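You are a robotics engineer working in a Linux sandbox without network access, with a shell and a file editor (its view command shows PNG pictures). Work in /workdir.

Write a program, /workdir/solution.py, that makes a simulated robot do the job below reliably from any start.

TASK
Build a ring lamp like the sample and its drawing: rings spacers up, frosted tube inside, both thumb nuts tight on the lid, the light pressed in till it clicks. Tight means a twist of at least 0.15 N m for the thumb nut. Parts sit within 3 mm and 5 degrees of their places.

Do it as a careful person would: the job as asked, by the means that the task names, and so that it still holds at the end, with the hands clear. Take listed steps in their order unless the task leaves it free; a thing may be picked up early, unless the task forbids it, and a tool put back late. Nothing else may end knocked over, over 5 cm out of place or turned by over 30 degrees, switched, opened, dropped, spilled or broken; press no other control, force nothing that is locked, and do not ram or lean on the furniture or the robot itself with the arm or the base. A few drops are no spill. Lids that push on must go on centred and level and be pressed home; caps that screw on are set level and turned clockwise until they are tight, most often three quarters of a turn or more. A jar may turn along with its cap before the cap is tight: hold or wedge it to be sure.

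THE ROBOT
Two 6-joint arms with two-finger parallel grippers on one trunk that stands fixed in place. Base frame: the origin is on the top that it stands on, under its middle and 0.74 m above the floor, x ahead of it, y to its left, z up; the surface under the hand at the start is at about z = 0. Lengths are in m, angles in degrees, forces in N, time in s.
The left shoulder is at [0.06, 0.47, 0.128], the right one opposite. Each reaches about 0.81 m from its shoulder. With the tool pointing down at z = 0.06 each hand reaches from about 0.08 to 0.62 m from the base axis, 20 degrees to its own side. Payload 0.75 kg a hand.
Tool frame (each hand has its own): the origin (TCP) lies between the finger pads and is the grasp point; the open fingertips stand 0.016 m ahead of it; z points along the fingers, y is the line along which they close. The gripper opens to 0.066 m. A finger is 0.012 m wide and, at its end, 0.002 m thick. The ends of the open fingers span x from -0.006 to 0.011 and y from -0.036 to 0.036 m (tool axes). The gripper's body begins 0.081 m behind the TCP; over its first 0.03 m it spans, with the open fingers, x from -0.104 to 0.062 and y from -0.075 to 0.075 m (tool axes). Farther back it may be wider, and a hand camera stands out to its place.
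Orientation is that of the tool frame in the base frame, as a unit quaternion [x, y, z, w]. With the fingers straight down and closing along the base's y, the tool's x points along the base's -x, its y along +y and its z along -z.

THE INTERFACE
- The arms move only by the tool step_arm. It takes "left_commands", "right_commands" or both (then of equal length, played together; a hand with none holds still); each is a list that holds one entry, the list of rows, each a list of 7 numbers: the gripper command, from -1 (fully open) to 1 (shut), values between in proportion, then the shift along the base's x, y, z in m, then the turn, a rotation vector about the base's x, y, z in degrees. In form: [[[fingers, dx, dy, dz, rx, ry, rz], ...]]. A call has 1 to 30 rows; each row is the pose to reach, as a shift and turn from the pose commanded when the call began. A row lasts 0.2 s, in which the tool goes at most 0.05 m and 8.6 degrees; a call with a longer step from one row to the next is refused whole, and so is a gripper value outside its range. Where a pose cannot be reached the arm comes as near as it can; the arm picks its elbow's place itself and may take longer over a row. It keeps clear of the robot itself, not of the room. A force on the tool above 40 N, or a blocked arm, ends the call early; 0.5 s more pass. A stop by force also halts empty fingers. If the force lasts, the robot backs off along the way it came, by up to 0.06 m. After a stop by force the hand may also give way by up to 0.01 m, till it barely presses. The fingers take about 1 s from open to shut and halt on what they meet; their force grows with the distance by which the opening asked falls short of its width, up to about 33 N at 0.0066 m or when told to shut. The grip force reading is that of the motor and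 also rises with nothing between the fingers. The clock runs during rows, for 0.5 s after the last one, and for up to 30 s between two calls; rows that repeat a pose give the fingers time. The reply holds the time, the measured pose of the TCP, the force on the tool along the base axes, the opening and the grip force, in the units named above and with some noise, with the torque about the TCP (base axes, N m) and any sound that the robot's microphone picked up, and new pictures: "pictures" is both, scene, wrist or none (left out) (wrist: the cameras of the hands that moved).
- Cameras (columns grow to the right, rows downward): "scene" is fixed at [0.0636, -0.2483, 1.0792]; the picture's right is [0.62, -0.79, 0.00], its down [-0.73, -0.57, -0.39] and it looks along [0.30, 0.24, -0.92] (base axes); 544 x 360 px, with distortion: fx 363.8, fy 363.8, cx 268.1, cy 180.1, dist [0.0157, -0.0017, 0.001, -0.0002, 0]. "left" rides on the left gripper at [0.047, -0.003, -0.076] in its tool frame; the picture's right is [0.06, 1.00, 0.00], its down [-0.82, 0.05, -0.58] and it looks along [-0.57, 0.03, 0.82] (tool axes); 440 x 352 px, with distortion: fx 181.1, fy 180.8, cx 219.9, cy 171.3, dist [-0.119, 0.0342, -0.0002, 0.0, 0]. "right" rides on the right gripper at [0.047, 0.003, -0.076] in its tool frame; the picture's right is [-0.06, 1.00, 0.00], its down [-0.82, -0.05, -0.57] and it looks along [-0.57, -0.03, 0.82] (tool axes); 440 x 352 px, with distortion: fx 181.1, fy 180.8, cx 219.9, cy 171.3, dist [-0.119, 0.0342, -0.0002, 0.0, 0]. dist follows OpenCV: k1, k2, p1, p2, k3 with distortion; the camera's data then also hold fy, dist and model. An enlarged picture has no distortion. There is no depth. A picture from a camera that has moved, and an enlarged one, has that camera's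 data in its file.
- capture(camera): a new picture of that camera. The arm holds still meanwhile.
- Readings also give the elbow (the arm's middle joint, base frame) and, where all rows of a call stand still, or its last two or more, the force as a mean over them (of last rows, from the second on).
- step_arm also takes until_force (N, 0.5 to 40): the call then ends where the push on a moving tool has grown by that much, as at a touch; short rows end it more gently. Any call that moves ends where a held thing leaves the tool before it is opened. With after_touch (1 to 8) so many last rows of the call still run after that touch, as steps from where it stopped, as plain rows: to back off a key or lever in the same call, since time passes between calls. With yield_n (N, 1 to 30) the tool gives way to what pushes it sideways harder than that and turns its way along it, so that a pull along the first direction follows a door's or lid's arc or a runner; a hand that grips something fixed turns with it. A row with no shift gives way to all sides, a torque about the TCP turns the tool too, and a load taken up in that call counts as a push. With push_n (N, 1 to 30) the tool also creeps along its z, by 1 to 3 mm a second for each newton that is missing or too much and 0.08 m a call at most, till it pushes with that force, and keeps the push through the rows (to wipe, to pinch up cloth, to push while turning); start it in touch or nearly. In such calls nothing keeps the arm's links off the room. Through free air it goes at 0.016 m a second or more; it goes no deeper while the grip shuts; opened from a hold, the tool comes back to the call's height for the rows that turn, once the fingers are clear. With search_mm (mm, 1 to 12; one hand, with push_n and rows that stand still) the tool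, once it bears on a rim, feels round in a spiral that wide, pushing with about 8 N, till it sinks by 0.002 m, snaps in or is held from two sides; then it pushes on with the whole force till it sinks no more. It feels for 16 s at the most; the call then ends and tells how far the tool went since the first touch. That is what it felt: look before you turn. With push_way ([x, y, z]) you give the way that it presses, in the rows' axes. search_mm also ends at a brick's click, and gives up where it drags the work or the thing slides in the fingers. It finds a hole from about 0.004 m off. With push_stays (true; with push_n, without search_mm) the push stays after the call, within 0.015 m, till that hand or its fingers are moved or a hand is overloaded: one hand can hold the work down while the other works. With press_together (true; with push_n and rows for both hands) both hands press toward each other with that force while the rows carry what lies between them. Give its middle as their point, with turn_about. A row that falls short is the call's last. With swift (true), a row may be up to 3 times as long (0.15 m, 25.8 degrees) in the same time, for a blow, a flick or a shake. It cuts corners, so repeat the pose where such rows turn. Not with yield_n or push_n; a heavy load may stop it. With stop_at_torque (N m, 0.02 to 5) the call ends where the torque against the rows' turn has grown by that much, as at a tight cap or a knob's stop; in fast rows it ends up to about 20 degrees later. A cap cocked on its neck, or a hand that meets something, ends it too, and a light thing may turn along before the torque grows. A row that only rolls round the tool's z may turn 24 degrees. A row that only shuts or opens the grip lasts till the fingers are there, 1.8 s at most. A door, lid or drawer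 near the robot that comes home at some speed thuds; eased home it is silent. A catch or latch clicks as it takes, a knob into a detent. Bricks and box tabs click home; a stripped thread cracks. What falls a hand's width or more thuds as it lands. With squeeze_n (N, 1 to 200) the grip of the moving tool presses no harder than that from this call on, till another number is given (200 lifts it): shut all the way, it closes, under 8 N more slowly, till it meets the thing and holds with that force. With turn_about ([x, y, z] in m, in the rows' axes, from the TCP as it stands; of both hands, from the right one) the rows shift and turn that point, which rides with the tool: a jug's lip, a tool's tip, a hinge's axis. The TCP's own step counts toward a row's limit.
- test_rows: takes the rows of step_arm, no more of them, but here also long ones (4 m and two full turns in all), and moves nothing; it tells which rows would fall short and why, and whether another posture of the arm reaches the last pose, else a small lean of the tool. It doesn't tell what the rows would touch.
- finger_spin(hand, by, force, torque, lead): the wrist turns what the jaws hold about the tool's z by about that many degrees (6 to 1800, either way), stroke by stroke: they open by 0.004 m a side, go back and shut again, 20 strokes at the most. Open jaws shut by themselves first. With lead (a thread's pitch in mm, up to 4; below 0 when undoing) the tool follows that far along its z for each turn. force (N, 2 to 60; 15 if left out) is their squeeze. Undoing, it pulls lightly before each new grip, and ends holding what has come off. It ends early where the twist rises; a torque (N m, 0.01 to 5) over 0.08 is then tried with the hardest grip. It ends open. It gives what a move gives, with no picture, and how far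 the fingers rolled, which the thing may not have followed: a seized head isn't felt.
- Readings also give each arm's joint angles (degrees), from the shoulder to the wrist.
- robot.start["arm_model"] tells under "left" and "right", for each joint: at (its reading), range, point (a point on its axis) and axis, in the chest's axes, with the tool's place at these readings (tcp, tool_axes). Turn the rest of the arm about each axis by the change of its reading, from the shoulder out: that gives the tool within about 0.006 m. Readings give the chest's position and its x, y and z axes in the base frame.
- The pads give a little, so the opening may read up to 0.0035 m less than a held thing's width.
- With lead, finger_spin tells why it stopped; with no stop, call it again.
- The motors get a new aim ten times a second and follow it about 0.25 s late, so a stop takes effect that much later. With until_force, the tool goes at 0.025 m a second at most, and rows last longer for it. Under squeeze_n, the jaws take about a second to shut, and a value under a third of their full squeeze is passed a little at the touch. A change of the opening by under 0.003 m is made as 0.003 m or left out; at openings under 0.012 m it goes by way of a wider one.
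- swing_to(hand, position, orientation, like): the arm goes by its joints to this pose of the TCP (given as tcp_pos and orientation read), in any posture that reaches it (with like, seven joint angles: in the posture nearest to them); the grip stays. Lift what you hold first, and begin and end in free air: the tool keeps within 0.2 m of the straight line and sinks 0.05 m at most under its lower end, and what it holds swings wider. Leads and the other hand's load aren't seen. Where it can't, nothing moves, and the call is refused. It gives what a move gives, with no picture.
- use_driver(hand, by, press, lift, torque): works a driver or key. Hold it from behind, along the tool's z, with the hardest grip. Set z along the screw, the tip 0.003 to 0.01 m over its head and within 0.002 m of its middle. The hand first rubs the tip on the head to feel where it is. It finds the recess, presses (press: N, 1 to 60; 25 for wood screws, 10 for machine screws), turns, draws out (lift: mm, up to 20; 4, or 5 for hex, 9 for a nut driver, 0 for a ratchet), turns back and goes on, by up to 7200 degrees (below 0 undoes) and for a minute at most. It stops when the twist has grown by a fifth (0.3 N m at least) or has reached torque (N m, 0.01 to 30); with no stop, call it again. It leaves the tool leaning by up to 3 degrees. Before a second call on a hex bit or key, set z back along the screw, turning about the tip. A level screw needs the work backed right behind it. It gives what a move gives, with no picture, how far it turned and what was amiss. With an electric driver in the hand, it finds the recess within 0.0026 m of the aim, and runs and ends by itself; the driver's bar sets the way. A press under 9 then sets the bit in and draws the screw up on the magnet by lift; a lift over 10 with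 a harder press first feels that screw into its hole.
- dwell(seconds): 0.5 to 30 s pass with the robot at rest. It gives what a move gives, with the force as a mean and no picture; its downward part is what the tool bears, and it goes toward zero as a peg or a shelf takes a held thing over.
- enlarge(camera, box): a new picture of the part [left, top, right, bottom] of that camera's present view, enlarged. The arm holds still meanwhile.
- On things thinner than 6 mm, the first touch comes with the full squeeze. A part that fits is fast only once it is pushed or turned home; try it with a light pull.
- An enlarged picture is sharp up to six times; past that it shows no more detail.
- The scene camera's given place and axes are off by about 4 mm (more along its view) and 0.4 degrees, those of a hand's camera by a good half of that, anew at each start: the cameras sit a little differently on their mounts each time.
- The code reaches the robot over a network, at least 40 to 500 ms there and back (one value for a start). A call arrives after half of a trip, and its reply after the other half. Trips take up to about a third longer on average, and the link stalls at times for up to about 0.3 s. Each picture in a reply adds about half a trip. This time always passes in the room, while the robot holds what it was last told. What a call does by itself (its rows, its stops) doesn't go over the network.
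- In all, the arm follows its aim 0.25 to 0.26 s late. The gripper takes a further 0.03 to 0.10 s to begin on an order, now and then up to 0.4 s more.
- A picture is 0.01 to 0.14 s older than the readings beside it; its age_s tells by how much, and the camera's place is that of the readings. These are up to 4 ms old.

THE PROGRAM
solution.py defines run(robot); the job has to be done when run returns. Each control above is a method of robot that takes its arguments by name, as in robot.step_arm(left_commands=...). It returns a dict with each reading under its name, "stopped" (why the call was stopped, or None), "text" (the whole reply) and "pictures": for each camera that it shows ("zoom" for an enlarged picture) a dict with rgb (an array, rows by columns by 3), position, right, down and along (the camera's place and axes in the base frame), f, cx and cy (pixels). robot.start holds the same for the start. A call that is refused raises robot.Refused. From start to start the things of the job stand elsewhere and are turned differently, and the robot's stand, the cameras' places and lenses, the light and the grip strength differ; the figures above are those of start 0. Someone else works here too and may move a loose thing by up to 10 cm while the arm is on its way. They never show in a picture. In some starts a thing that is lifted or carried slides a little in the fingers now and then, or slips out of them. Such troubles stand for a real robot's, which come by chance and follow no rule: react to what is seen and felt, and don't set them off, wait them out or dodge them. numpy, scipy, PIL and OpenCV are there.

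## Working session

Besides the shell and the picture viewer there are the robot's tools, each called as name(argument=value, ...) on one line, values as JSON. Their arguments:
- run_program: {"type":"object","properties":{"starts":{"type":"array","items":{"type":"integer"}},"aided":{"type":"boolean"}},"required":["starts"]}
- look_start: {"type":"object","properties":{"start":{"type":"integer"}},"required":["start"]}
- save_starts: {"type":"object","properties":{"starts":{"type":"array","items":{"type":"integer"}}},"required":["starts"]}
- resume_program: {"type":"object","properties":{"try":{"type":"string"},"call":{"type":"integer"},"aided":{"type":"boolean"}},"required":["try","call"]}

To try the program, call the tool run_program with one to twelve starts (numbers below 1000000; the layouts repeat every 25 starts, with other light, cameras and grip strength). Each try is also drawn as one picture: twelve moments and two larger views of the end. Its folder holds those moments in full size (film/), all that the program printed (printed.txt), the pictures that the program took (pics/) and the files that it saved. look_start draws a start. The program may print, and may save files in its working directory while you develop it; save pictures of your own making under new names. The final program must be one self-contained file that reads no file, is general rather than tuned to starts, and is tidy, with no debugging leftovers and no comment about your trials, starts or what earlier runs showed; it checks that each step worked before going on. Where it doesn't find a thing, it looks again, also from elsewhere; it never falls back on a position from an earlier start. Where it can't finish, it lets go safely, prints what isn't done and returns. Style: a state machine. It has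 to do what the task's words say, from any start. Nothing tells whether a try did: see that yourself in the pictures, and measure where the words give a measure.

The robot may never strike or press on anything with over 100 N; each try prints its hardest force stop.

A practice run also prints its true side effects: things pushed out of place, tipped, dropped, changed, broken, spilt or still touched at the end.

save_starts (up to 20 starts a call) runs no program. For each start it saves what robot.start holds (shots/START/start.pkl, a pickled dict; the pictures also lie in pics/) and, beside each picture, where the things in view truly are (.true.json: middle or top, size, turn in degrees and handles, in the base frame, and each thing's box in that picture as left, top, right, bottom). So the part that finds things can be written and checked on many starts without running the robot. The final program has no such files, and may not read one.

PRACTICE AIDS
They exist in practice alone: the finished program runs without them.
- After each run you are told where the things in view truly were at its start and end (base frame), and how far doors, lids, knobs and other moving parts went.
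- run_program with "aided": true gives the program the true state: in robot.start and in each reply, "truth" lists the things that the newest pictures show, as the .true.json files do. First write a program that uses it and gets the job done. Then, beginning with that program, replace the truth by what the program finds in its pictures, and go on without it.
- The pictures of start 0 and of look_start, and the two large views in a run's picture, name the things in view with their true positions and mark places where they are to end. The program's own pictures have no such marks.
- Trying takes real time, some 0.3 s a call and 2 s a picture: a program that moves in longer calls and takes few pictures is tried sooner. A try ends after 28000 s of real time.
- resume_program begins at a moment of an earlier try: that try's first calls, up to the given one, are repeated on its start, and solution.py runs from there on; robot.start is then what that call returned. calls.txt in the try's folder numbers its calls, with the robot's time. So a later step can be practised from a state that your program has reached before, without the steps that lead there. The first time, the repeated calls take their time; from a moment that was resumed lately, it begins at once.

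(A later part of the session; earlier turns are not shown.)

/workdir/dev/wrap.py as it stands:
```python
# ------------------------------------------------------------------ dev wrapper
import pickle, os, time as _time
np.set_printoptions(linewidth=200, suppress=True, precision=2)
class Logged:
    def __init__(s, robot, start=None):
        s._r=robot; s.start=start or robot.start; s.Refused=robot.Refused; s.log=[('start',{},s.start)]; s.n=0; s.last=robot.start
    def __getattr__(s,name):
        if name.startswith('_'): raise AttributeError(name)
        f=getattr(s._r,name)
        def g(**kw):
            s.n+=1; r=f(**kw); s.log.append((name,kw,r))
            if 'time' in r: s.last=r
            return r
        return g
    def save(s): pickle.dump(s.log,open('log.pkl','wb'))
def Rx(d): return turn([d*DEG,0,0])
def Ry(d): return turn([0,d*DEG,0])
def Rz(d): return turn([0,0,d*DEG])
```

```bash
cd /workdir && grep -n -B14 -A32 "held thing left" runs/046_start27/notes.txt | grep -v "seen\|stroke" | cut -c1-190 | head -60; grep -A75 "step 8 check" runs/046_start27/notes.txt | head -130 | cut -c1-150 | awk '!/stroke/ || NR%3==0'
```

```text
108-    in hand [ 0.01  0.15  0.1  -0.05  0.07 -0.51] 0.78 76
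109-[157] t=557 step 3 check
110-    lamp [ 0.16 -0.01  0.    0.    0.    0.13] 0.75 415 [([0.355, 0.026, 0.078], -92.0, 0)] -92.0
111-    placed [-0.03  0.07  0.2  -0.05  0.05  0.  ] 0.89 203
112-[159] t=568 step 4 choose
113-    plan right widest [46.82 -2.08  8.8 ] [-122.05  122.05   10.68] [0.36 0.03 0.16] [0.25 0.15 0.15]
114-[161] t=574 step 4 inspect
115-    lamp [ 0.13  0.05  0.    0.   -0.    0.33] 0.74 415 [([0.355, 0.026, 0.078], -92.0, 0)] -91.7
116-[163] t=586 step 4 pick
117-    before [ 0.07 -0.27  0.07 -0.15 -0.03  0.03] 0.78 93
118-    before [-0.41  0.02  0.03  0.03  0.04  0.  ] 0.85 95
119-    opening 0.0403 0.042 [-0.57  0.1  -0.37 -0.23  0.15  0.19]
120-[172] t=610 step 4 bring
121:    stop stopped in row 18 (right hand): the held thing left the tool; the commanded pose is now the measured one
122:    SETBACK the right arm stopped: stopped in row 18 (right hand): the held thing left the tool; the commanded pose is now the measured one
123-[173] t=614 step 4 recover
124-[180] t=626 step 4 check
125-    lamp [ 0.36 -0.68 -0.    0.    0.    0.02] 0.47 261 [([0.355, 0.026, 0.078], -92.0, 0)] -91.7
126-    lamp [ 0.22  0.2   0.    0.   -0.   -0.07] 0.74 433 [([0.355, 0.026, 0.078], -92.0, 0)] -91.8
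127-    placed [  0.05   0.01 -13.66   0.01   0.01   0.01] 0.82 193
128-    SETBACK the widest is not in its place
129-[182] t=636 step 4 recover
130-[188] t=653 step 4 search
140-[228] t=833 step 4 choose
141-    plan right widest [46.82 -2.08  8.8 ] [-122.05 -122.05  -10.68] [0.36 0.03 0.16] [0.25 0.   0.25]
142-[228] t=833 step 4 inspect
143-    lamp [ 0.04  0.1   0.    0.   -0.   -0.05] 0.73 410 [([0.355, 0.026, 0.078], -92.0, 0)] -91.8
144-[230] t=874 step 4 pick
145-    before [-0.36  0.02 -0.11  0.03  0.14  0.07] 0.8 103
146-    before [ 0.19 -0.06  0.14 -0.02 -0.14  0.03] 0.83 104
147-    opening 0.0403 0.042 [-0.52 -0.47 -0.51 -0.09 -0.08 -0.46]
148-[238] t=894 step 4 bring
149-    in hand [ 0.69 -0.21 -4.89 -0.85 -1.87 -0.71] 0.83 86
150-[239] t=900 step 4 thread
[348] t=1212 step 8 check
    lamp [-0.77 -0.81  0.    0.    0.    0.74] 0.63 267 [([0.355, 0.026, 0.078], -92.0, 0)] -91.8
    placed [-2.45 -1.33  8.47  0.   -0.    0.  ] 0.89 85
[351] t=1228 step 8 reseat
    opening 0.0456 0.0478 [-0.06 -0.64  2.12  0.18 -0.08  0.25]
    stroke -100.0 20 [ -1.52   0.94 -85.4    0.18   0.17  -0.13] [-0.01 -0.48  5.09 -0.51  0.65 -0.06] [0.6 1.3 2.2]
[363] t=1259 step 8 check
    lamp [-0.63 -0.38  0.    0.    0.   -1.86] 0.59 249 [([0.355, 0.026, 0.078], -92.0, 0)] -93.7
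    placed [-2.79 -1.18  8.07 -0.   -0.    0.  ] 0.81 78
[366] t=1275 step 8 reseat
    opening 0.0458 0.0478 [ 0.4  -1.83  1.34 -0.17  0.22  0.05]
    stroke -99.0 20 [ -0.77   0.73 -84.22   0.04   0.2   -0.13] [-0.01 -0.48  5.09 -0.51  0.65 -0.06] [-0.2  0.5  2.6]
[376] t=1303 step 8 check
    lamp [1.23 0.74 0.   0.   0.   0.98] 0.67 283 [([0.355, 0.026, 0.078], -92.0, 0)] -92.7
    placed [ 0.61  0.09  1.05 -0.    0.   -0.  ] 0.91 87
[379] t=1319 step 9 choose
    plan left lid [30.3  0.   8. ] [127.28 127.28   0.  ] [0.36 0.03 0.17] [0.   0.06 0.15]
[381] t=1325 step 9 inspect
    lamp [-0.22  0.28  0.    0.    0.   -3.27] 0.57 241 [([0.355, 0.026, 0.078], -92.0, 0)] -95.9
[383] t=1336 step 9 pick
    before [ 1.36  1.89  1.34 -0.06 -0.16 -0.63] 0.93 124
    before [ 0.08  0.31 -0.11  0.23  0.04 -0.03] 0.95 121
    opening 0.0323 0.0331 [-1.18  0.42 -0.34 -0.08  0.23 -0.06]
[392] t=1363 step 9 bring
    in hand [-4.59 -0.07  0.02  0.27 -0.08 -5.04] 0.9 94
[393] t=1369 step 9 thread
    stroke 9.0 0 [-1.45 -1.88 10.93 -0.28 -0.27 -0.61] [0. 0. 0. 0. 0. 0.] [ 3.1 -4.9  3.6]
    stroke -7.0 20 [ 0.03  0.01  0.25 -0.17  0.02  0.34] [ 0.71  1.41 -1.37  0.61  0.6   0.33] [ 3.7 -4.1  9.6]
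    in hand [ 0.02 -0.    0.01 -0.1  -0.13  0.07] 0.83 86
    stroke -7.0 20 [-0.31 -0.91 -0.1   0.02  0.14  0.26] [ 0.57  1.42 -1.37  0.71  0.57  0.13] [ 5.2 -5.2  9.9]
    in hand [ 0.02 -0.03  0.12 -0.28  0.25  0.06] 0.84 87
    stroke -7.0 0 [ 0.46  1.17 -0.3  -0.09  0.12  0.06] [-0.05  1.43 -1.37  0.57  0.5  -0.06] [ 4.4 -4.4 10. ]
    in hand [ 0.04 -0.01  0.06  0.09  0.06  0.28] 0.87 90
    stroke -7.0 20 [-1.2  -0.69 -0.1   0.2   0.13 -0.07] [-2.75  0.01 -1.37  0.73  0.77 -0.37] [ 5.2 -6.   9.7]
    in hand [ 0.06  0.02  0.04 -0.22  0.3   0.19] 0.83 86
    stroke -7.0 20 [ 0.08  0.6  -0.49 -0.19  0.08 -0.04] [-1.87  0.77 -1.37  0.52  0.66 -0.2 ] [ 3.8 -2.7  4.7]
    in hand [ 0.03  0.05  0.15 -0.1   0.18  0.25] 0.83 86
    stroke -7.0 0 [ 0.09 -1.06  0.08 -0.15 -0.16 -0.12] [-0.26  1.35 -1.37  0.63  0.45 -0.05] [ 5.7 -6.7  8.3]
    in hand [ 0.01 -0.02  0.08 -0.09  0.33  0.23] 0.85 88
    SETBACK the lid does not go in
[419] t=1435 step 9 recover
    in hand [ 0.05  0.03 -0.03 -0.3   0.27 -0.07] 0.86 88
[432] t=1466 step 9 search
    seen nut 0.99 [197.55  21.87  16.  ] [-0. -0. -0.] 0.92 323
    seen nut 0.99 [198.54  95.47  16.  ] [-0. -0.  0.] 0.91 290
    seen lid 0.98 [379.42 468.67   9.  ] [ 0.    0.   25.55] 0.89 590
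    seen light 0.68 [319.15 319.79  36.  ] [-0. -0. -0.] 0.91 404
[472] t=1645 step 9 choose
    plan left lid [30.3  0.   8. ] [ 127.28 -127.28   -0.  ] [0.36 0.03 0.17] [0.   0.05 0.31]
[472] t=1645 step 9 inspect
    lamp [ 0.07  0.08  0.   -0.   -0.    4.63] 0.57 242 [([0.355, 0.026, 0.078], -92.0, 0)] -91.3
[474] t=1686 step 9 pick
    before [ 2.77  0.46  1.04 -0.02 -0.22  0.12] 0.9 120
    before [-0.09  0.3   0.06  0.08 -0.01  0.07] 0.93 120
    opening 0.0322 0.0331 [-0.66 -0.15 -0.27  0.05 -0.06 -0.08]
[483] t=1713 step 9 bring
    in hand [ 3.47  0.19 -0.33  0.09 -0.1   3.02] 0.8 82
[484] t=1719 step 9 thread
    stroke 9.0 0 [3.88 0.5  5.28 0.42 0.37 0.28] [0. 0. 0. 0. 0. 0.] [ 8.3 -8.   2.6]
    stroke -16.0 0 [ -0.09  -0.38 -11.64  -0.29  -0.56  -0.14] [-2.9  -0.16  4.04 -0.45 -0.35 -0.11] [ 4.7 -6.8  1.4]
    in hand [ 0.02  0.1   0.17 -0.09 -0.24  0.07] 0.84 86
[490] t=1731 step 9 check
    lamp [-0.09 -0.15  0.    0.   -0.   -0.64] 0.78 255 [([0.355, 0.026, 0.078], -92.0, 0)] -92.0
    placed [-0.01  0.02  0.14 -0.05  0.02 -0.02] 0.87 200
[492] t=1742 step 10 choose
    plan left nut [0.  2.5 2.5] [ 127.28 -127.28   -0.  ] [0.36 0.07 0.17] [0.   0.01 0.22]
[492] t=1742 step 10 pick
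    back 69 46
    before [-0.47 -0.87  0.49  0.02  0.04 -0.  ] 0.96 69
    back 68 43
    before [ 0.   -0.52 -0.22 -0.01  0.08  0.  ] 0.94 68
    opening 0.0222 0.0236 [-0.38  1.21 -1.03  0.39 -0.23 -0.1 ]
[503] t=1771 step 10 bring
```

```bash
cd /workdir; ls; wc -l src/*.py; cat mk.sh mkfinal.sh
```

```text
__pycache__
dev
mk.sh
mkfinal.sh
out
pics
runs
shots
solution.py
src
start0
  224 src/p1_base.py
  537 src/p2_vision.py
  163 src/p3_arm.py
  397 src/p4_plan.py
  603 src/p5_job.py
 1924 total
#!/bin/bash
# usage: mk.sh exp.py...  -> solution.py with dev wrapper
cd /workdir; cat src/p*.py dev/wrap.py "$@" > solution.py; python -m py_compile solution.py
#!/bin/bash
# the clean program -> solution.py
cd /workdir; { cat src/p*.py | grep -v '# dev$'; printf '\n\ndef run(robot):\n    Job(robot).run()\n'; } | python -c "
import sys,re
s=re.sub(r'\n{4,}','\n\n\n',sys.stdin.read()); open('solution.py','w').write(s)"; python -m py_compile solution.py && awk 'length>120{print FILENAME": "FNR": "length}' solution.py; python -m pyflakes solution.py 2>/dev/null; wc -l solution.py
```

```bash
cd /workdir; cat src/p5_job.py
```

```text
# -------------------------------------------------------------------- the job

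# Where the hands look from: x, y to the arm's own side, z, and yaw, roll and pitch in degrees.
STATIONS = [(0.26, 0.33, 0.22, 60, -25, -25), (0.26, 0.15, 0.22, 60, 25, -25), (0.26, 0.02, 0.25, 60, -15, 15),
            (0.32, 0.05, 0.23, 0, 0, 0), (0.20, 0.19, 0.22, 15, -25, 25), (0.28, 0.25, 0.20, -60, 25, -25),
            (0.36, 0.11, 0.25, -120, 25, -25), (0.25, 0.04, 0.25, -150, -25, -25), (0.28, 0.24, 0.20, -165, 25, -25),
            (0.38, 0.33, 0.19, -135, -15, 25), (0.30, 0.45, 0.22, -30, 10, 20), (0.38, 0.42, 0.22, 0, 0, 0),
            (0.24, 0.52, 0.30, 70, 0, 0), (0.38, 0.50, 0.30, 165, 0, 0), (0.39, 0.14, 0.24, 170, 0, -20)]
PARKING, WAITING = (0.27, 0.40, 0.25), (0.25, 0.25, 0.3)
MEETING = (0.25, 0.0, 0.3)  # where one hand passes a part to the other
PATIENCE = 45  # so many states may pass before the next part has to sit in its place
LEAST_SHARE = 0.5
ELBOW_ROOM = 0.19
SPOTS = list(itertools.product(np.arange(0.16, 0.47, 0.02), np.arange(-0.46, 0.47, 0.02)))
NUT_GRIP, NUT_OPENING = np.array([0.001, 0, 0.0085]), 0.038
NUT_STROKE = 140 * DEG   # how far the wrist rolls to either side
NUT_STIFFNESS = 0.26     # N m for each radian past the seat
TIGHT_TWIST = 0.2        # N m; the 0.15 that is asked for, with a margin
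ACROSS = np.array([1, 1, 0, 1, 1, 1])  # all of a twist but its height


def search_offset(count):
    """A small shift and turn, wider the more tries have failed."""
    size = np.sqrt(max(count - 1, 0) / 8)
    return size * np.r_[0.0012 * heading(2.4 * count), 0, 0, DEG * np.sin(1.7 * count)]


class Job:
    """The state machine. Each state is a method that returns the next one."""

    def __init__(self, robot):
        self.robot = robot
        self.arms = [Arm(robot, hand) for hand in HANDS]
        self.loose = []            # the parts on the bench
        self.lamp = None           # the pose of the base's top
        self.lamp_seen_by = None   # the arm that measured it last
        self.done = 0              # how many parts sit in their places
        self.plan = None           # how the present part is moved
        self.held = None           # its pose in the tool's axes while it is held
        self.at_lamp = False       # whether it has been taken to the lamp
        self.fastened = False      # whether it has been tightened or pressed home
        self.hanging = None        # where it was seen above its seat
        self.bias = np.zeros(6)    # what is added to the aim in its strokes
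        self.failed = []           # the plans for it that came to nothing
        self.tours = 0
        self.patience = PATIENCE

    def run(self):
        state = self.survey
        state = getattr(self, "first", state)  # dev
        while state and self.patience > 0:
            self.patience -= 1
            state = self.attempt(state)
        if state:
            self.attempt(self.recover)
        if self.done < len(STEPS):
            print("Not done: these parts are not in place:", ", ".join(step.kind for step in STEPS[self.done:]))

    def attempt(self, state):
        enter(self, state)  # dev
        try:
            return state()
        except (Setback, self.robot.Refused) as setback:
            print(f"Setback: {setback}")
            note("SETBACK", setback)  # dev
            self.failed += [self.plan] if self.plan and self.plan not in self.failed else []
            return self.recover

    # What is known of the bench.

    @property
    def step(self):
        return STEPS[self.done]

    @property
    def seat(self):
        return self.lamp @ self.step.pose

    @property
    def built(self):
        return [Part("base", self.lamp)] + [Part(s.kind, self.lamp @ s.pose) for s in STEPS[:self.done]]

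    @property
    def lamp_points(self):
        return np.concatenate([points_of(part) for part in self.built])

    def obstacles(self, but):
        return np.concatenate([FIXTURES] + [points_of(part) for part in self.built + self.loose if part is not but])

    # Looking.

    def tour(self):
        """Look over the bench with one hand after the other, each time from other places."""
        shift, sightings = min(self.tours, 1) * 0.02 * heading(2.4 * self.tours), []
        self.tours += 1
        for arm in self.arms:
            for station in STATIONS:
                pose = arm.station(*station)
                view = arm.look_from(pose.shifted(shift) if strain(arm, [pose.shifted(shift)]) < np.inf else pose)
                sightings.append(Sighting(arm.chain, view.q, view, {}))
            self.park(arm)
        return sightings

    def take_stock(self, views):
        """Note the loose parts that the pictures show, and the base while it is bare."""
        for view in views if self.done else ():
            view.hide(self.lamp_points)
        found = recognise(views, {step.kind for step in STEPS[self.done:]} | (set() if self.done else {"base"}))
        self.loose = [part for part in found if part.kind != "base"]
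        if not self.done:
            base = next((part.pose for part in found if part.kind == "base"), None)
            if not base:
                raise Setback("the base is not to be seen")
            self.lamp = base if base.R[1, 0] > 0 else base @ level(0, 0, 0, np.pi)

    def look_at_lamp(self, steps):
        """Two pictures of the lamp's top from different sides."""
        arm = self.plan.arm
        top = self.lamp.place(max((step.pose.p[2] for step in steps if step.kind != "tube"), default=0) * UP)
        bearing = np.arctan2(*(arm.chain.shoulder - top)[1::-1])
        arm.ask_opening(FULL_OPENING)
        views = []
        for side in (-1, 1):
            poses = [viewpoint(arm, top, bearing + side * arm.side * swing * DEG, tip * DEG, distance)
                     for swing in (40, 25, 10) for tip in (30, 40, 50) for distance in (0.17, 0.2, 0.23, 0.27, 0.3)]
            poses = (pose for pose in poses if pose.p[2] > SAFE_HEIGHT + 0.005 and strain(arm, [pose]) < np.inf)
            views.append(arm.look_from(next(poses, arm.station(*STATIONS[2]))))
        return views

    def locate_lamp(self, views, steps):
        """Measure where the lamp stands with these parts on it. Tells whether it was seen so."""
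        fit = fit_lamp(views, steps, self.lamp)
        note("lamp", self.lamp.twist_to(fit.pose) * U, round(fit.share, 2), fit.count, tr(self, "x"), round(fit.pose.yaw / DEG - 180, 1))  # dev
        for i, v in enumerate(views): overlay(f"lamp{self.done}_{i}", v, [(lamp_outline(steps), fit.pose)])  # dev
        if fit.share > LEAST_SHARE:
            self.lamp, self.lamp_seen_by = fit.pose, self.plan.arm
        return fit.share > LEAST_SHARE

    def measure(self, view):
        """See how the part lies in the fingers, and leave it out of the picture."""
        kind = self.plan.part.kind
        fit = fit_held(view, kind, view.tool @ self.held)
        note("in hand", (view.tool @ self.held).twist_to(fit.pose) * U, round(fit.share, 2), fit.count)  # dev
        overlay(f"held{self.done}", view, [(OUTLINES[kind], fit.pose)] + [(TUBE_END, fit.pose @ level(0, 0, -TUBE_LENGTH))] * (kind == "tube"))  # dev
        if fit.share < 0.4:
            raise Setback(f"the {kind} is not seen in the fingers")
        self.held = view.tool.inverse() @ fit.pose
        view.hide(fit.pose.place(drum_points(RADIUS[kind] + 0.002, HEIGHT[kind])))
        return view

    # Planning.

    def best_plan(self, parts, destination, grasps=GRASPS):
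        """The cheapest way to take one of these parts to where destination(arm, part, grasp) leads, or None."""
        plans = []
        for part, arm in itertools.product(parts, self.arms):
            obstacles = self.obstacles(but=part)
            for grasp in grasps[part.kind]:
                if any(plan.cost < grasp.cost for plan in plans):
                    break
                source = route_from_bench(arm, part.kind, turns_of(part.kind, part.pose), grasp, obstacles)
                target = destination(arm, part, grasp) if source.way else source
                doubt = sum(0.3 + (plan.grasp is grasp) for plan in self.failed if plan.arm is arm)
                plans += [Plan(arm, part, grasp, source, target, doubt)] if target.way else []
        return min(plans, key=lambda plan: plan.cost, default=None)

    def to_lamp(self, arm, part, grasp):
        return route_to_lamp(arm, self.step, self.lamp, grasp, self.lamp_points) if part.pose.upright else NO_ROUTE

    def to_other_hand(self, arm, part, grasp):
        """The route to where the part's top faces the other hand."""
        hand, obstacles, best = Shape.of_hand(grasp.opening), self.obstacles(but=part), NO_ROUTE
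        for angle in range(0, 360, 45):
            pose = Pose(MEETING, turn((arm.side * np.pi / 2, 0, 0)) @ turn(angle * DEG * UP))
            way = [pose @ grasp.tool]
            cost = strain(arm, way) + crowding(hand.clearance(way, obstacles))
            best = Route(pose, way, cost) if cost < best.cost else best
        return best

    def to_free_spot(self, arm, part, grasp):
        """The route to the roomiest place in this arm's reach, best clear of the lamp and of far parts' ways out."""
        obstacles = self.obstacles(but=part)
        lanes = [points_of(other) - (0.1, 0, 0) for other in self.loose if other.pose.p[0] > 0.48 and other is not part]
        for reach, berth, taken in ((0.45, ELBOW_ROOM + 0.02, [obstacles, *lanes]), (0.54, 0.15, [obstacles])):
            spots = np.array([spot for spot in SPOTS
                              if 0.25 < apart(spot, arm.chain.shoulder) < reach and apart(spot, self.lamp.p) > berth])
            room = cKDTree(np.concatenate(taken)[:, :2]).query(spots)[0] - RADIUS[part.kind]
            poses = turns_of(part.kind, level(*spots[np.argmax(room)], HEIGHT[part.kind]))
            route = route_from_bench(arm, part.kind, poses, grasp, obstacles) if room.max() > 0.02 else NO_ROUTE
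            if route.way or (part.kind == "light" and part.pose.upright):
                break
        return route

    # Handling.

    def park(self, arm):
        arm.ask_opening(FULL_OPENING)
        if apart(arm.tool.p, arm.station(*PARKING).p) > 0.02:
            arm.travel(arm.station(*PARKING), speed=0.2)
            arm.swing(arm.joints(arm.station(*PARKING)))

    def make_way(self):
        for arm in self.arms:
            if arm is not self.plan.arm:
                self.park(arm)

    def set_down(self, route):
        """Stand the held part on the bench and draw the hand away."""
        arm, target = self.plan.arm, route.pose @ self.held.inverse()
        arm.travel(*route.way[::-1], target.shifted(HOVER * UP), target.shifted(0.015 * UP))
        arm.settle(target.shifted(0.015 * UP), 0.003, 2)
        arm.slide((target.p[2] - 0.002 - arm.tool.p[2]) * UP)
        arm.set_fingers(self.plan.grasp.opening)
        self.held, self.at_lamp = None, False
        arm.slide(HOVER * UP)
        arm.move(*route.way)

    def mouth(self):
        """Where the present part meets the lamp, turned as planned."""
        return min(turns_of(self.step.kind, self.lamp @ mouth_of(self.step)),
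                   key=lambda pose: np.linalg.norm(pose.twist_to(self.plan.target.pose)))

    def stroke(self, mouth, end, lift=0.0, **options):
        """Lower the held part to this height over its mouth, after lifting it if asked. Returns how it then lies."""
        arm = self.plan.arm
        target = mouth @ self.held.inverse()
        start = arm.chain.actual(arm.goal).p[2] - target.p[2] + lift
        aims = [arm.aim.shifted(lift * UP)] * 2 if lift else []
        for height in np.linspace(start, end, int(abs(start - end) / 0.003) + 2)[0 if lift else 1:]:
            arm.goal = arm.chain.solve(target.shifted(height * UP), arm.goal, bounded=False)[0]
            aims.append(arm.aim_for(arm.goal).nudged(self.bias))
        arm.play(aims + aims[-1:], **options)
        miss = mouth.twist_to(arm.tool @ self.held)
        note("stroke", round(end * 1e3, 1), round(lift * 1e3), miss * U, self.bias * U, arm.force)  # dev
        return miss

    def take_aim(self, mouth):
        """Learn in free air by how much the arm misses when it comes down."""
        self.bias = np.zeros(6)
        for gain, lift in ((0.9, 0), (0.6, 0.014)):
            self.bias -= gain * (self.stroke(mouth, 0.009, lift) - (0, 0, 0.009, 0, 0, 0))

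    def enter(self, mouth, depth):
        """Feel the held part into its mouth by light strokes, till it sinks by half this depth."""
        arm = self.plan.arm
        self.take_aim(mouth)
        for tried in range(9 if self.step.kind == "tube" else 18):
            if tried % 3 == 2:
                arm.slide(0.02 * UP, rest=2, pictures="wrist")
                self.measure(arm.view())
            aim = mouth.nudged(search_offset(tried))
            miss = self.stroke(aim, -depth, 0.02 * (tried > 0 and tried % 3 != 2))
            if miss[2] > -depth / 2 and abs(miss[2]) > 0.001 and np.hypot(*miss[:2]) < 0.0015:
                self.bias[2] = max(self.bias[2] - max(miss[2], 0.003), -0.01)
                miss = self.stroke(aim, -depth)
            if miss[2] < -depth / 2:
                return miss
            self.bias -= 0.6 * miss * ACROSS
        raise Setback(f"the {self.step.kind} does not go in")

    def floor(self, mouth, held):
        """How far below its mouth the hand can follow a part that it holds so."""
        hand, lamp = Shape.of_hand(self.plan.grasp.width + 0.012), self.lamp_points
        floor = self.step.pose.p[2] - mouth_of(self.step).p[2]
        while floor < 0 and hand.clearance([mouth.shifted(floor * UP) @ held.inverse()], lamp) < 0.003:
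            floor += 0.001
        return floor

    def take_hold(self, plan, target, pose, back=UP):
        """Come in from just behind the target and shut the fingers on the part that lies in this pose."""
        arm, grasp = plan.arm, plan.grasp
        arm.settle(target.shifted(0.02 * back), 0.002, 3)
        arm.slide(((target.p - arm.tool.p) @ back + 0.003) * back)
        arm.settle(target, 0.0015, 3)
        arm.set_fingers(0, squeeze_n=25 if plan.part.kind == "tube" else 200)
        note("opening", arm.opening, round(grasp.width, 4), target.twist_to(arm.tool) * U)  # dev
        if abs(arm.opening - grasp.width) > 0.005:
            arm.set_fingers(grasp.opening)
            arm.slide(HOVER * back)
            return False
        self.plan, self.held = plan, arm.tool.inverse() @ pose
        self.held.p[1] = grasp.tool.inverse().p[1]
        return True

    def let_go(self):
        arm = self.plan.arm
        arm.set_fingers(self.plan.grasp.width + 0.012)
        self.held = None
        arm.rise(SAFE_HEIGHT)

    def grip_nut(self, nut):
        """Centre the fingers on a nut by the last picture and shut them. Its pose is brought up to date."""
        arm = self.plan.arm
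        fit = seek([arm.view()], OUTLINES["nut"], nut.pose, [0.01, 0.01, 0.0015, 1e-6, 1e-6, 1e-6], 0.012)
< truncated lines 295-316 >
...- self.seat.p[2] * 1e3, 1), [t[1] for t in tr(self)])  # dev
            if np.sum(np.greater(twists, TIGHT_TWIST)) >= 3 or np.sum(np.greater(twists, 0.85 * TIGHT_TWIST)) >= 7:
                return True
        return False

    # The states.

    def survey(self):
        """Learn the arms' errors and find the parts."""
        for arm in self.arms:
            arm.chain.errors = np.zeros(len(Chain.SPREAD))
            arm.swing(arm.joints(arm.station(*PARKING)))
        sightings = self.tour()
        share = calibrate([arm.chain for arm in self.arms], sightings)
        note("calibration", share, *[arm.chain.errors[:6] / DEG for arm in self.arms])  # dev
        if share < 0.7:
            raise Setback("the arms' errors could not be learnt")
        self.take_stock([s.view for s in sightings])
        return self.choose

    def search(self):
        """Find the loose parts anew, also those that have fallen."""
        views = [s.view for s in self.tour()]
        self.take_stock(views)
        for kind in Counter(step.kind for step in STEPS[self.done:]) - Counter(part.kind for part in self.loose):
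            known = [part for part in self.loose if kind in DRUMS or part.kind == kind]
            self.loose += recognise_fallen(views, kind, known)
        return self.choose

    def choose(self):
        """Choose the next part, the arm and the grasp.

        A light that the growing lamp would wall in, a part that lies badly or one that is in the way
        is first moved to a free spot. One whose top can't be reached goes there by way of the other hand.
        """
        if self.done == len(STEPS):
            return self.finish
        parts = [part for part in self.loose if part.kind == self.step.kind]
        if not parts:
            self.patience -= PATIENCE // 4
            raise Setback(f"no {self.step.kind} is to be seen")
        walled_in = [part for part in self.loose if part.kind == "light" and self.done < 4
                     and apart(part.pose.p, self.lamp.p) < ELBOW_ROOM]
        neighbours = [other for other in self.loose if apart(other.pose.p, parts[0].pose.p) < 0.2]
        plan = (self.best_plan(walled_in, self.to_free_spot) or self.best_plan(parts, self.to_lamp)
                or self.best_plan(parts, self.to_free_spot)
                or self.best_plan(parts, self.to_other_hand, GRASPS_FROM_BELOW)
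                or self.best_plan(neighbours, self.to_free_spot))
        if not plan:
            raise Setback(f"the {self.step.kind} lies where no hand can take it")
        self.plan, self.fastened = plan, False
        note("plan", plan.arm.hand, plan.part.kind, pp(plan.grasp.tool), plan.target.pose.p, np.array([plan.grasp.cost, plan.source.cost, plan.target.cost]))  # dev
        self.make_way()
        return self.inspect if plan.to_lamp and self.lamp_seen_by is not plan.arm else self.pick

    def inspect(self):
        """Measure where the lamp stands, with the arm that is to bring the next part."""
        steps = STEPS[:self.done]
        if not self.locate_lamp(self.look_at_lamp(steps), steps):
            raise Setback("the lamp is not where it was")
        return self.pick

    def pick(self):
        """Look at the part twice on the way down, take it and lift it."""
        arm, part, grasp, source = self.plan.arm, self.plan.part, self.plan.grasp, self.plan.source
        arm.ask_opening(grasp.opening)
        pose = source.pose
        arm.travel(*source.way[::-1], (pose @ grasp.tool).shifted(HOVER * UP), rest=3, pictures="wrist")
        for closer in (True, False):
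            fit = fit_loose([arm.view()], part.kind, pose, 0.008)
            note("before", pose.twist_to(fit.pose) * U, round(fit.share, 2), fit.count)  # dev
            overlay(f"look{self.done}", arm.view(), [(OUTLINES[part.kind] if fit.pose.upright or part.kind not in DRUMS else body_outline(part.kind), fit.pose)])  # dev
            if fit.share < (LEAST_SHARE if pose.upright else 0.35):
                arm.move(*source.way)
                raise Setback(f"the {part.kind} is not where it was")
            if np.linalg.norm(pose.twist_to(fit.pose)[3:]) > 6 * DEG:
                arm.move(*source.way)
                part.pose = fit.pose
                return self.choose
            pose = fit.pose
            if closer:
                arm.move((pose @ grasp.tool).shifted(0.02 * UP), rest=3, pictures="wrist")
        if not self.take_hold(self.plan, pose @ grasp.tool, pose):
            arm.move(*source.way)
            raise Setback(f"the fingers did not close on the {part.kind}")
        self.loose.remove(part)
        arm.slide(0.02 * UP)
        arm.move(*source.way)
        return self.hand_over if grasp.from_below else self.bring if self.plan.to_lamp else self.shift

    def hand_over(self):
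        """Pass a part that is held from below to the other hand, which takes it by its top, crosswise."""
        giver, part, opening = self.plan.arm, self.plan.part, self.plan.grasp.opening
        taker = next(arm for arm in self.arms if arm is not giver)
        giver.travel(giver.station(*WAITING), *self.plan.target.way)
        options = [(grasp.cost + strain(taker, [pose @ grasp.tool]), pose, grasp)
                   for pose in turns_of(part.kind, giver.tool @ self.held) for grasp in GRASPS[part.kind]
                   if grasp.cost < 2 and abs((pose @ grasp.tool).R[:, 1] @ giver.tool.R[:, 1]) < 0.14]
        _, pose, grasp = min(options, key=lambda option: option[0])
        back, route = pose.R[:, 2], self.to_free_spot(taker, part, grasp)
        if not route.way:
            raise Setback(f"there is no room to set the {part.kind} down")
        taker.ask_opening(grasp.opening)
        taker.travel(taker.station(*WAITING), (pose @ grasp.tool).shifted(2 * HOVER * back))
        for gap in (HOVER, 0.02):
            taker.move((pose @ grasp.tool).shifted(gap * back), rest=3, pictures="wrist")
            fit = fit_held(taker.view(), part.kind, pose)
            note("offered", pose.twist_to(fit.pose) * U, round(fit.share, 2), fit.count, giver.q / DEG, taker.q / DEG)  # dev
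            overlay(f"offered", taker.view(), [(OUTLINES[part.kind], fit.pose)])  # dev
            pose = fit.pose if fit.share > 0.4 else pose
        if not self.take_hold(Plan(taker, part, grasp, route, route, 0), pose @ grasp.tool, pose, back):
            raise Setback(f"the other hand did not close on the {part.kind}")
        giver.set_fingers(opening)
        for arm in (giver, taker):
            arm.slide(2 * HOVER * back * (1 if arm is taker else -1))
            arm.travel(arm.station(*WAITING))
        self.make_way()
        return self.shift

    def shift(self):
        """Set the part down on its free spot."""
        arm, route = self.plan.arm, self.plan.target
        self.measure(arm.look_from(route.way[-1]))
        self.set_down(route)
        self.loose.append(Part(self.plan.part.kind, route.pose))
        return self.choose

    def bring(self):
        """Carry the part over its place and measure it in the hand, with the lamp where that shows beside it."""
        arm, kind, way = self.plan.arm, self.step.kind, self.plan.target.way
        self.at_lamp, arm.snapped = True, False
        view = self.measure(arm.look_from(way[-1]))
        if kind in PLATE_RADIUS:
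            return self.thread
        fit = fit_pose([view], lamp_outline(STEPS[:self.done]), self.lamp, FLAT)
        note("lamp", self.lamp.twist_to(fit.pose) * U, round(fit.share, 2), fit.count)  # dev
        overlay(f"beside{self.done}", view, [(lamp_outline(STEPS[:self.done]), fit.pose)])  # dev
        if fit.share > LEAST_SHARE and fit.count > 30:
            self.lamp = fit.pose
        if kind == "nut":
            tip = level(*self.seat.p[:2], BASE_TOP + ROD_LENGTH)
            fit = fit_pose([view], {"colour": ROD_END}, tip, FLAT, 0.003)
            note("tip", (fit.pose.p - tip.p) * 1e3, round(fit.share, 2))  # dev
            self.lamp = self.lamp.shifted((fit.share > 0.6) * (fit.pose.p - tip.p))
        arm.move(way[0])
        return self.sink if kind == "tube" else self.set_on

    def thread(self):
        """Thread a ring or the lid onto the rods, and lower it as far as the hand can follow."""
        arm, mouth = self.plan.arm, self.mouth()
        self.enter(mouth, 0.007)
        self.stroke(mouth, self.floor(mouth, self.held), pictures="wrist")
        self.measure(arm.view())
        miss = mouth.twist_to(arm.tool @ self.held)
        if np.hypot(*miss[:2]) > 0.004 or np.hypot(*miss[3:5]) > 5 * DEG:
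            raise Setback(f"the {self.step.kind} is not on both rods")
        self.let_go()
        return self.check

    def sink(self):
        """Lower the tube through the rings. Where its foot lands on one, lift it and try a little aside."""
        aim = mouth = self.mouth()
        floor, stalls = self.floor(mouth, self.held), 0
        miss, height = self.enter(mouth, 0.008), -0.008
        while miss[2] > floor + 0.001 and stalls < 24:
            self.bias -= 0.6 * miss * ACROSS
            before, height = miss[2], height - 0.006
            miss = self.stroke(aim, height)
            if before - miss[2] < 0.0015:
                stalls, height = stalls + 1, height + 0.009
                aim = mouth.shifted(0.0008 * heading(2.4 * stalls))
                miss = self.stroke(aim, height, 0.02)
        if miss[2] > -0.05:
            raise Setback("the tube catches on a ring")
        self.let_go()
        return self.check

    def reseat(self):
        """Take hold of a plate or the tube that hangs above its seat, and lower it anew."""
        arm, grasp, mouth = self.plan.arm, self.plan.grasp, self.mouth()
        pose = Pose(self.hanging, mouth.R)
        target = raised(pose, mouth.p[2] + self.floor(mouth, grasp.tool.inverse())) @ grasp.tool
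        arm.ask_opening(grasp.width + 0.012)
        arm.travel(raised(target.shifted(HOVER * UP), SAFE_HEIGHT), target.shifted(0.02 * UP))
        if self.take_hold(self.plan, target, pose):
            aim = mouth.shifted(0.001 * heading(2.4 * self.patience))
            self.stroke(aim, self.floor(mouth, self.held), 0.02 * (self.step.kind == "tube"))
        self.let_go()
        return self.check

    def set_on(self):
        """Set a nut on the tip of its rod, or the light into the lid."""
        self.enter(self.mouth(), 0.0045)
        self.let_go()
        return self.screw if self.step.kind == "nut" else self.press

    def screw(self):
        """Run the nut down its rod stroke by stroke, till it sits on the lid and the wrist feels it tight."""
        arm = self.plan.arm = min(self.arms, key=lambda arm: (round(apart(arm.chain.shoulder, self.seat.p), 2),
                                                              arm is not self.plan.arm))
        nut, frictions, twists = Part("nut", self.seat.shifted(0.004 * UP)), [], []

        def above(height):
            return upright_over(arm, np.r_[nut.pose.p[:2], self.seat.p[2] + height], NUT_GRIP)

        note("lean", round(above(0).tilt / DEG), arm.hand)  # dev
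        self.make_way()
        arm.ask_opening(NUT_OPENING)
        arm.travel(above(0.045), above(0.02))
        arm.settle(above(0.02), 0.002, 3)
        arm.slide((self.seat.p[2] + 0.001 - arm.tool.place(NUT_GRIP)[2]) * UP)
        arm.ease(NUT_OPENING)
        self.fastened = False
        while not self.fastened and len(frictions) < 14:
            frictions.append(arm.roll(-NUT_STROKE, pictures="wrist"))
            gripped = self.grip_nut(nut)
            low = nut.pose.p[2] < self.seat.p[2] + 0.0016
            self.fastened = gripped and self.turn_nut(twists if low else [], np.median(frictions)) and low
            arm.ease(NUT_OPENING)
            nut.pose = level(*arm.tool.place(NUT_GRIP)[:2], nut.pose.p[2])
        arm.move(above(0.02), above(0.045))
        arm.swing(arm.goal)
        return self.check

    def press(self):
        """Press the light home with two fingertips beside its spot."""
        arm, tips = self.plan.arm, np.array([PAD_MIDDLE, 0, FINGERTIP])
        pose = upright_over(arm, self.seat.p + 0.02 * UP, tips, 45 * DEG)
        arm.ask_opening(0.02)
        arm.move(pose.shifted(0.02 * UP))
        arm.settle(pose, 0.001)
        for force in (12, 20, 29):
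            arm.play([arm.aim] * 15, push_n=force, push_way=[0, 0, -1])
            note("pressed", force, (arm.tool.place(tips) - self.seat.p) * 1e3, arm.force, arm.snapped)  # dev
            if arm.snapped:
                break
        self.fastened = arm.snapped or self.patience < PATIENCE / 2
        arm.goal, arm.aim = arm.q, arm.aim_for(arm.q)
        arm.rise(SAFE_HEIGHT + 0.02)
        arm.swing(arm.goal)
        return self.check

    def check(self):
        """See whether the part sits in its place, and fasten it again where it does not."""
        kind, steps = self.step.kind, STEPS[:self.done + 1]
        views = self.look_at_lamp(steps)
        self.locate_lamp(views, steps) or self.locate_lamp(views, steps[:-1])
        fit = fit_placed(views, self.step, self.lamp)
        miss = self.seat.twist_to(fit.pose)
        note("placed", miss * U, round(fit.share, 2), fit.count)  # dev
        overlay(f"placed{self.done}", views[0], [(OUTLINES[kind], fit.pose)])  # dev
        there = fit.share > LEAST_SHARE and np.hypot(*miss[:2]) < 0.006
        seated = (there and np.hypot(*miss[:2]) < 0.003 and fit.pose.tilt < 4 * DEG
                  and -0.005 < miss[2] < (0.005 if kind == "tube" else 0.0025))
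        if there and kind in ("nut", "light") and not (seated and self.fastened):
            return self.screw if kind == "nut" else self.press
        if there and not seated and miss[2] > 0:
            self.hanging = fit.pose.p
            return self.reseat
        self.at_lamp = False
        if not seated:
            raise Setback(f"the {kind} is not in its place")
        self.done, self.patience, self.failed = self.done + 1, PATIENCE, []
        return self.choose

    def recover(self):
        """Draw the hands back, and return what they hold to the bench."""
        self.lamp_seen_by = None
        for arm in self.arms:
            if self.held and arm is self.plan.arm and arm.opening > 0.008:
                arm.rise(self.plan.target.way[-1].p[2])
                arm.swing(arm.goal)
                with suppress(Setback):
                    view = arm.look_from(self.plan.source.way[-1])
                    if not self.plan.grasp.from_below:
                        self.measure(view)
                self.set_down(self.plan.source)
            else:
                arm.set_fingers(arm.opening + 0.012, 4)
                arm.rise(SAFE_HEIGHT)
                arm.swing(arm.goal)
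            self.park(arm)
        self.held = None
        return self.check if self.at_lamp else self.search if self.lamp else self.survey

    def finish(self):
        for arm in self.arms:
            self.park(arm)
```

```bash
cd /workdir; sed -n 290,322p src/p5_job.py; cat src/p3_arm.py
```

```text
    def grip_nut(self, nut):
        """Centre the fingers on a nut by the last picture and shut them. Its pose is brought up to date."""
        arm = self.plan.arm
        fit = seek([arm.view()], OUTLINES["nut"], nut.pose, [0.01, 0.01, 0.0015, 1e-6, 1e-6, 1e-6], 0.012)
        note("nut", self.seat.twist_to(fit.pose)[:3] * 1e3, round(fit.share, 2), tr(self))  # dev
        overlay(f"nut{self.done}", arm.view(), [(OUTLINES["nut"], fit.pose)])  # dev
        if fit.share < LEAST_SHARE:
            raise Setback("the nut is not seen on its rod")
        nut.pose, point = fit.pose, np.r_[fit.pose.p[:2], self.seat.p[2] - 0.002]
        axes = turn(cross(arm.tool.R[:, 2], upright_over(arm, point, NUT_GRIP).R[:, 2])) @ arm.tool.R
        arm.settle(Pose(point - axes @ NUT_GRIP, axes), 0.001, 4)
        arm.ease(0, squeeze_n=200)
        return abs(arm.opening - 2 * NUT_RADIUS) < 0.004

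    def turn_nut(self, twists, friction):
        """Make one stroke, in turns that get shorter as the twists grow. Tells whether the nut is tight.

        The hand bears lightly on the nut, so that its thread takes and the lamp keeps still. Where the lamp
        turns along or the fingers slip all the same, a lesser twist that is felt again and again will do.
        """
        arm, angle = self.plan.arm, -NUT_STROKE
        arm.move(arm.tool.shifted(-0.008 * UP))
        while angle < NUT_STROKE - 3 * DEG:
            angle += np.clip((TIGHT_TWIST - max(twists, default=0)) / NUT_STIFFNESS, 5 * DEG, 40 * DEG)
            twists.append(arm.roll(min(angle, NUT_STROKE)) - friction)
            note("   twist", round(angle / DEG), round(twists[-1], 2), round(friction, 3), arm.opening, round(arm.tool.place(NUT_GRIP)[2] * 1e3 - self.seat.p[2] * 1e3, 1), [t[1] for t in tr(self)])  # dev
            if np.sum(np.greater(twists, TIGHT_TWIST)) >= 3 or np.sum(np.greater(twists, 0.85 * TIGHT_TWIST)) >= 7:
                return True
        return False

    # The states.

# -------------------------------------------------------------------- motion

SAFE_HEIGHT, TURNING_X = 0.2, 0.41


class Setback(Exception):
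    """A step did not go as it should."""


def eased(count):
    """Shares of a way, from rest to rest."""
    return (1 - np.cos(np.pi * np.arange(1, count + 1) / count)) / 2


class Arm:
    """Moves one arm to real poses, allowing for its errors and its sag."""

    SAG = np.array([0, 0.17, 0.17, 0.2, 0.2, 0]) * DEG

    def __init__(self, robot, hand):
        self.robot, self.hand = robot, hand
        self.side = 1 if hand == "left" else -1
        self.chain = Chain(robot.start, hand)
        self.gains = white_balance(robot.start["pictures"][hand]["rgb"])
        self.grip = -1.0
        self.snapped = False
        self.read(robot.start)
        self.goal = self.q
        self.aim = self.aim_for(self.q)

    def read(self, reply):
        rough = np.array(reply[f"{self.hand}_joint angles"])[JOINTS] * DEG
        self.q = self.chain.solve(read_pose(reply, self.hand), rough, self.chain.nominal, False)[0]
        self.opening = reply[f"{self.hand}_gripper_width"]
        self.moment = np.array(reply[f"{self.hand}_moment"])
        self.force = np.array(reply[f"{self.hand}_wrist_force"])  # dev
        self.snapped |= any(sound in str(reply.get("heard")) for sound in ("snap", "click"))
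        self.reply = reply

    @property
    def tool(self):
        return self.chain.actual(self.q)

    def station(self, x, y, z, yaw=0, roll=0, pitch=0):
        """A pose of the tool on this arm's own side, with its angles in degrees."""
        turns = turn((0, pitch * DEG, 0)) @ turn((roll * self.side * DEG, 0, 0)) @ turn(yaw * self.side * DEG * UP)
        return Pose((x, y * self.side, z), turns @ DOWN)

    def joints(self, target):
        q = self.chain.joints_for(target)
        if q is None:
            raise Setback(f"a place is out of the {self.hand} arm's reach")
        return q

    def aim_for(self, q):
        """The pose to command so that the arm sags to these joint angles."""
        return self.chain.nominal(q - self.SAG * self.chain.load(q))

    def play(self, aims, **options):
        """Command these poses one after another."""
        aims = list(aims)
        while aims:
            rows, origin = [], self.aim
            while aims and len(rows) < 30 and np.linalg.norm(origin.twist_to(self.aim)[3:]) < 150 * DEG:
                step = self.aim.twist_to(aims[0])
                excess = max(np.linalg.norm(step[:3]) / 0.048, np.linalg.norm(step[3:]) / (8.4 * DEG))
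                self.aim = aims.pop(0) if excess <= 1 else self.aim.nudged(step / np.ceil(excess))
                twist = origin.twist_to(self.aim)
                rows.append([float(v) for v in (self.grip, *twist[:3], *twist[3:] / DEG)])
            chosen = {name: value for name, value in options.items() if name != "pictures" or not aims}
            self.read(self.robot.step_arm(**{f"{self.hand}_commands": [rows]}, **chosen))
            if self.reply["stopped"]:
                self.goal, self.aim = self.q, self.aim_for(self.q)
                note("stop", self.reply["stopped"])  # dev
                raise Setback(f"the {self.hand} arm stopped: {self.reply['stopped']}")

    def way_to(self, target, speed, start):
        """Joint angles, one set for each row, that take the tool straight to a target."""
        first, end = self.chain.actual(start), self.joints(target)
        rows = max(np.linalg.norm(target.p - first.p) / (0.2 * speed), np.abs(end - start).max() / (5 * DEG))
        way = []
        for share in eased(int(rows) + 2) if rows > 0.02 else [1]:
            q = start + share * (end - start)
            pose = Pose(first.p + share * (target.p - first.p), self.chain.actual(q).R)
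            way.append(self.chain.solve(pose, q)[0])
        return way

    def move(self, *targets, speed=0.15, rest=1, **options):
        way = [self.goal]
        for target in targets:
            way += self.way_to(target, speed, way[-1])
        self.goal = way[-1]
        self.play([self.aim_for(q) for q in way[1:] + rest * way[-1:]], **options)

    def travel(self, *targets, **options):
        """Move high over the bench, and turn only well in front of the drawing and the sample."""
        ends = (self.chain.actual(self.goal), targets[0])
        self.move(*[Pose((TURNING_X, *end.p[1:]), end.R) for end in ends if end.p[0] > TURNING_X], *targets, **options)

    def settle(self, target, tolerance, tries=5):
        """Correct the aim until the tool stands at the target."""
        for _ in range(tries):
            miss = self.tool.twist_to(target)
            if max(np.hypot(*miss[:2]), abs(miss[2]), 0.08 * np.hypot(*miss[3:5])) < tolerance:
                break
            self.play([self.aim.nudged(0.8 * miss)] * 2)

    def slide(self, shift, step=0.004, rest=1, **options):
        """Shift the present aim along a straight line."""
        count = int(np.linalg.norm(shift) / step) + 1
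        start, first, aims = self.goal, self.chain.actual(self.goal), []
        for share in np.arange(1, count + 1) / count:
            self.goal = self.chain.solve(first.shifted(share * np.array(shift)), self.goal, bounded=False)[0]
            aims.append(self.aim.nudged(self.aim_for(start).twist_to(self.aim_for(self.goal))))
        self.play(aims + rest * aims[-1:], **options)

    def rise(self, height):
        """Go straight up to this height, where the tool is lower."""
        if self.tool.p[2] < height:
            self.slide((height + 0.005 - min(self.tool.p[2], self.chain.actual(self.goal).p[2])) * UP, step=0.008)

    def roll(self, angle, **options):
        """Roll the wrist to this angle, counted clockwise. Returns the twist that it then feels against the roll."""
        start, axis = self.goal, self.chain.frames(self.q)[2][5]
        self.goal = end = np.r_[start[:5], angle * np.sign(axis @ self.tool.R[:, 2])]
        way = np.linspace(start, end, int(abs(end[5] - start[5]) / (8 * DEG)) + 2)
        self.play([self.aim_for(q) for q in [*way[1:], end, end]], **options)
        return np.sign(start[5] - end[5]) * axis @ self.moment

    def swing(self, goal):
        """Go to joint angles by an absolute command, which also tells what the arm's present aim is."""
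        aim = self.aim_for(goal)
        self.read(self.robot.swing_to(
            hand=self.hand, position=aim.p.tolist(), orientation=Rotation.from_matrix(aim.R).as_quat().tolist(),
            like=np.insert(goal / DEG, 2, 0).tolist()))
        self.goal, self.aim = goal, aim

    def ask_opening(self, opening):
        """Set the opening that the fingers take with the next move."""
        self.grip = float(np.clip(1 - 2 * opening / FULL_OPENING, -1, 1))

    def set_fingers(self, opening, rows=6, **options):
        self.ask_opening(opening)
        self.play([self.aim] * rows, **options)

    def ease(self, opening, **options):
        """Set the fingers, with the arm at ease where it stands."""
        self.ask_opening(opening)
        self.goal = self.q
        self.play([self.aim_for(self.q)] * 5, **options)

    def view(self):
        """The picture that came with the last reply."""
        view = View(self.reply["pictures"][self.hand], self.tool @ self.chain.lens(), self.gains)
        view.bloom, view.tool, view.q = self.chain.errors[Chain.BLOOM], self.tool, self.q
        view.hide_fingers(view.tool, self.opening)
        return view

    def look_from(self, *poses):
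        self.travel(*poses, rest=3, pictures="wrist")
        return self.view()
```

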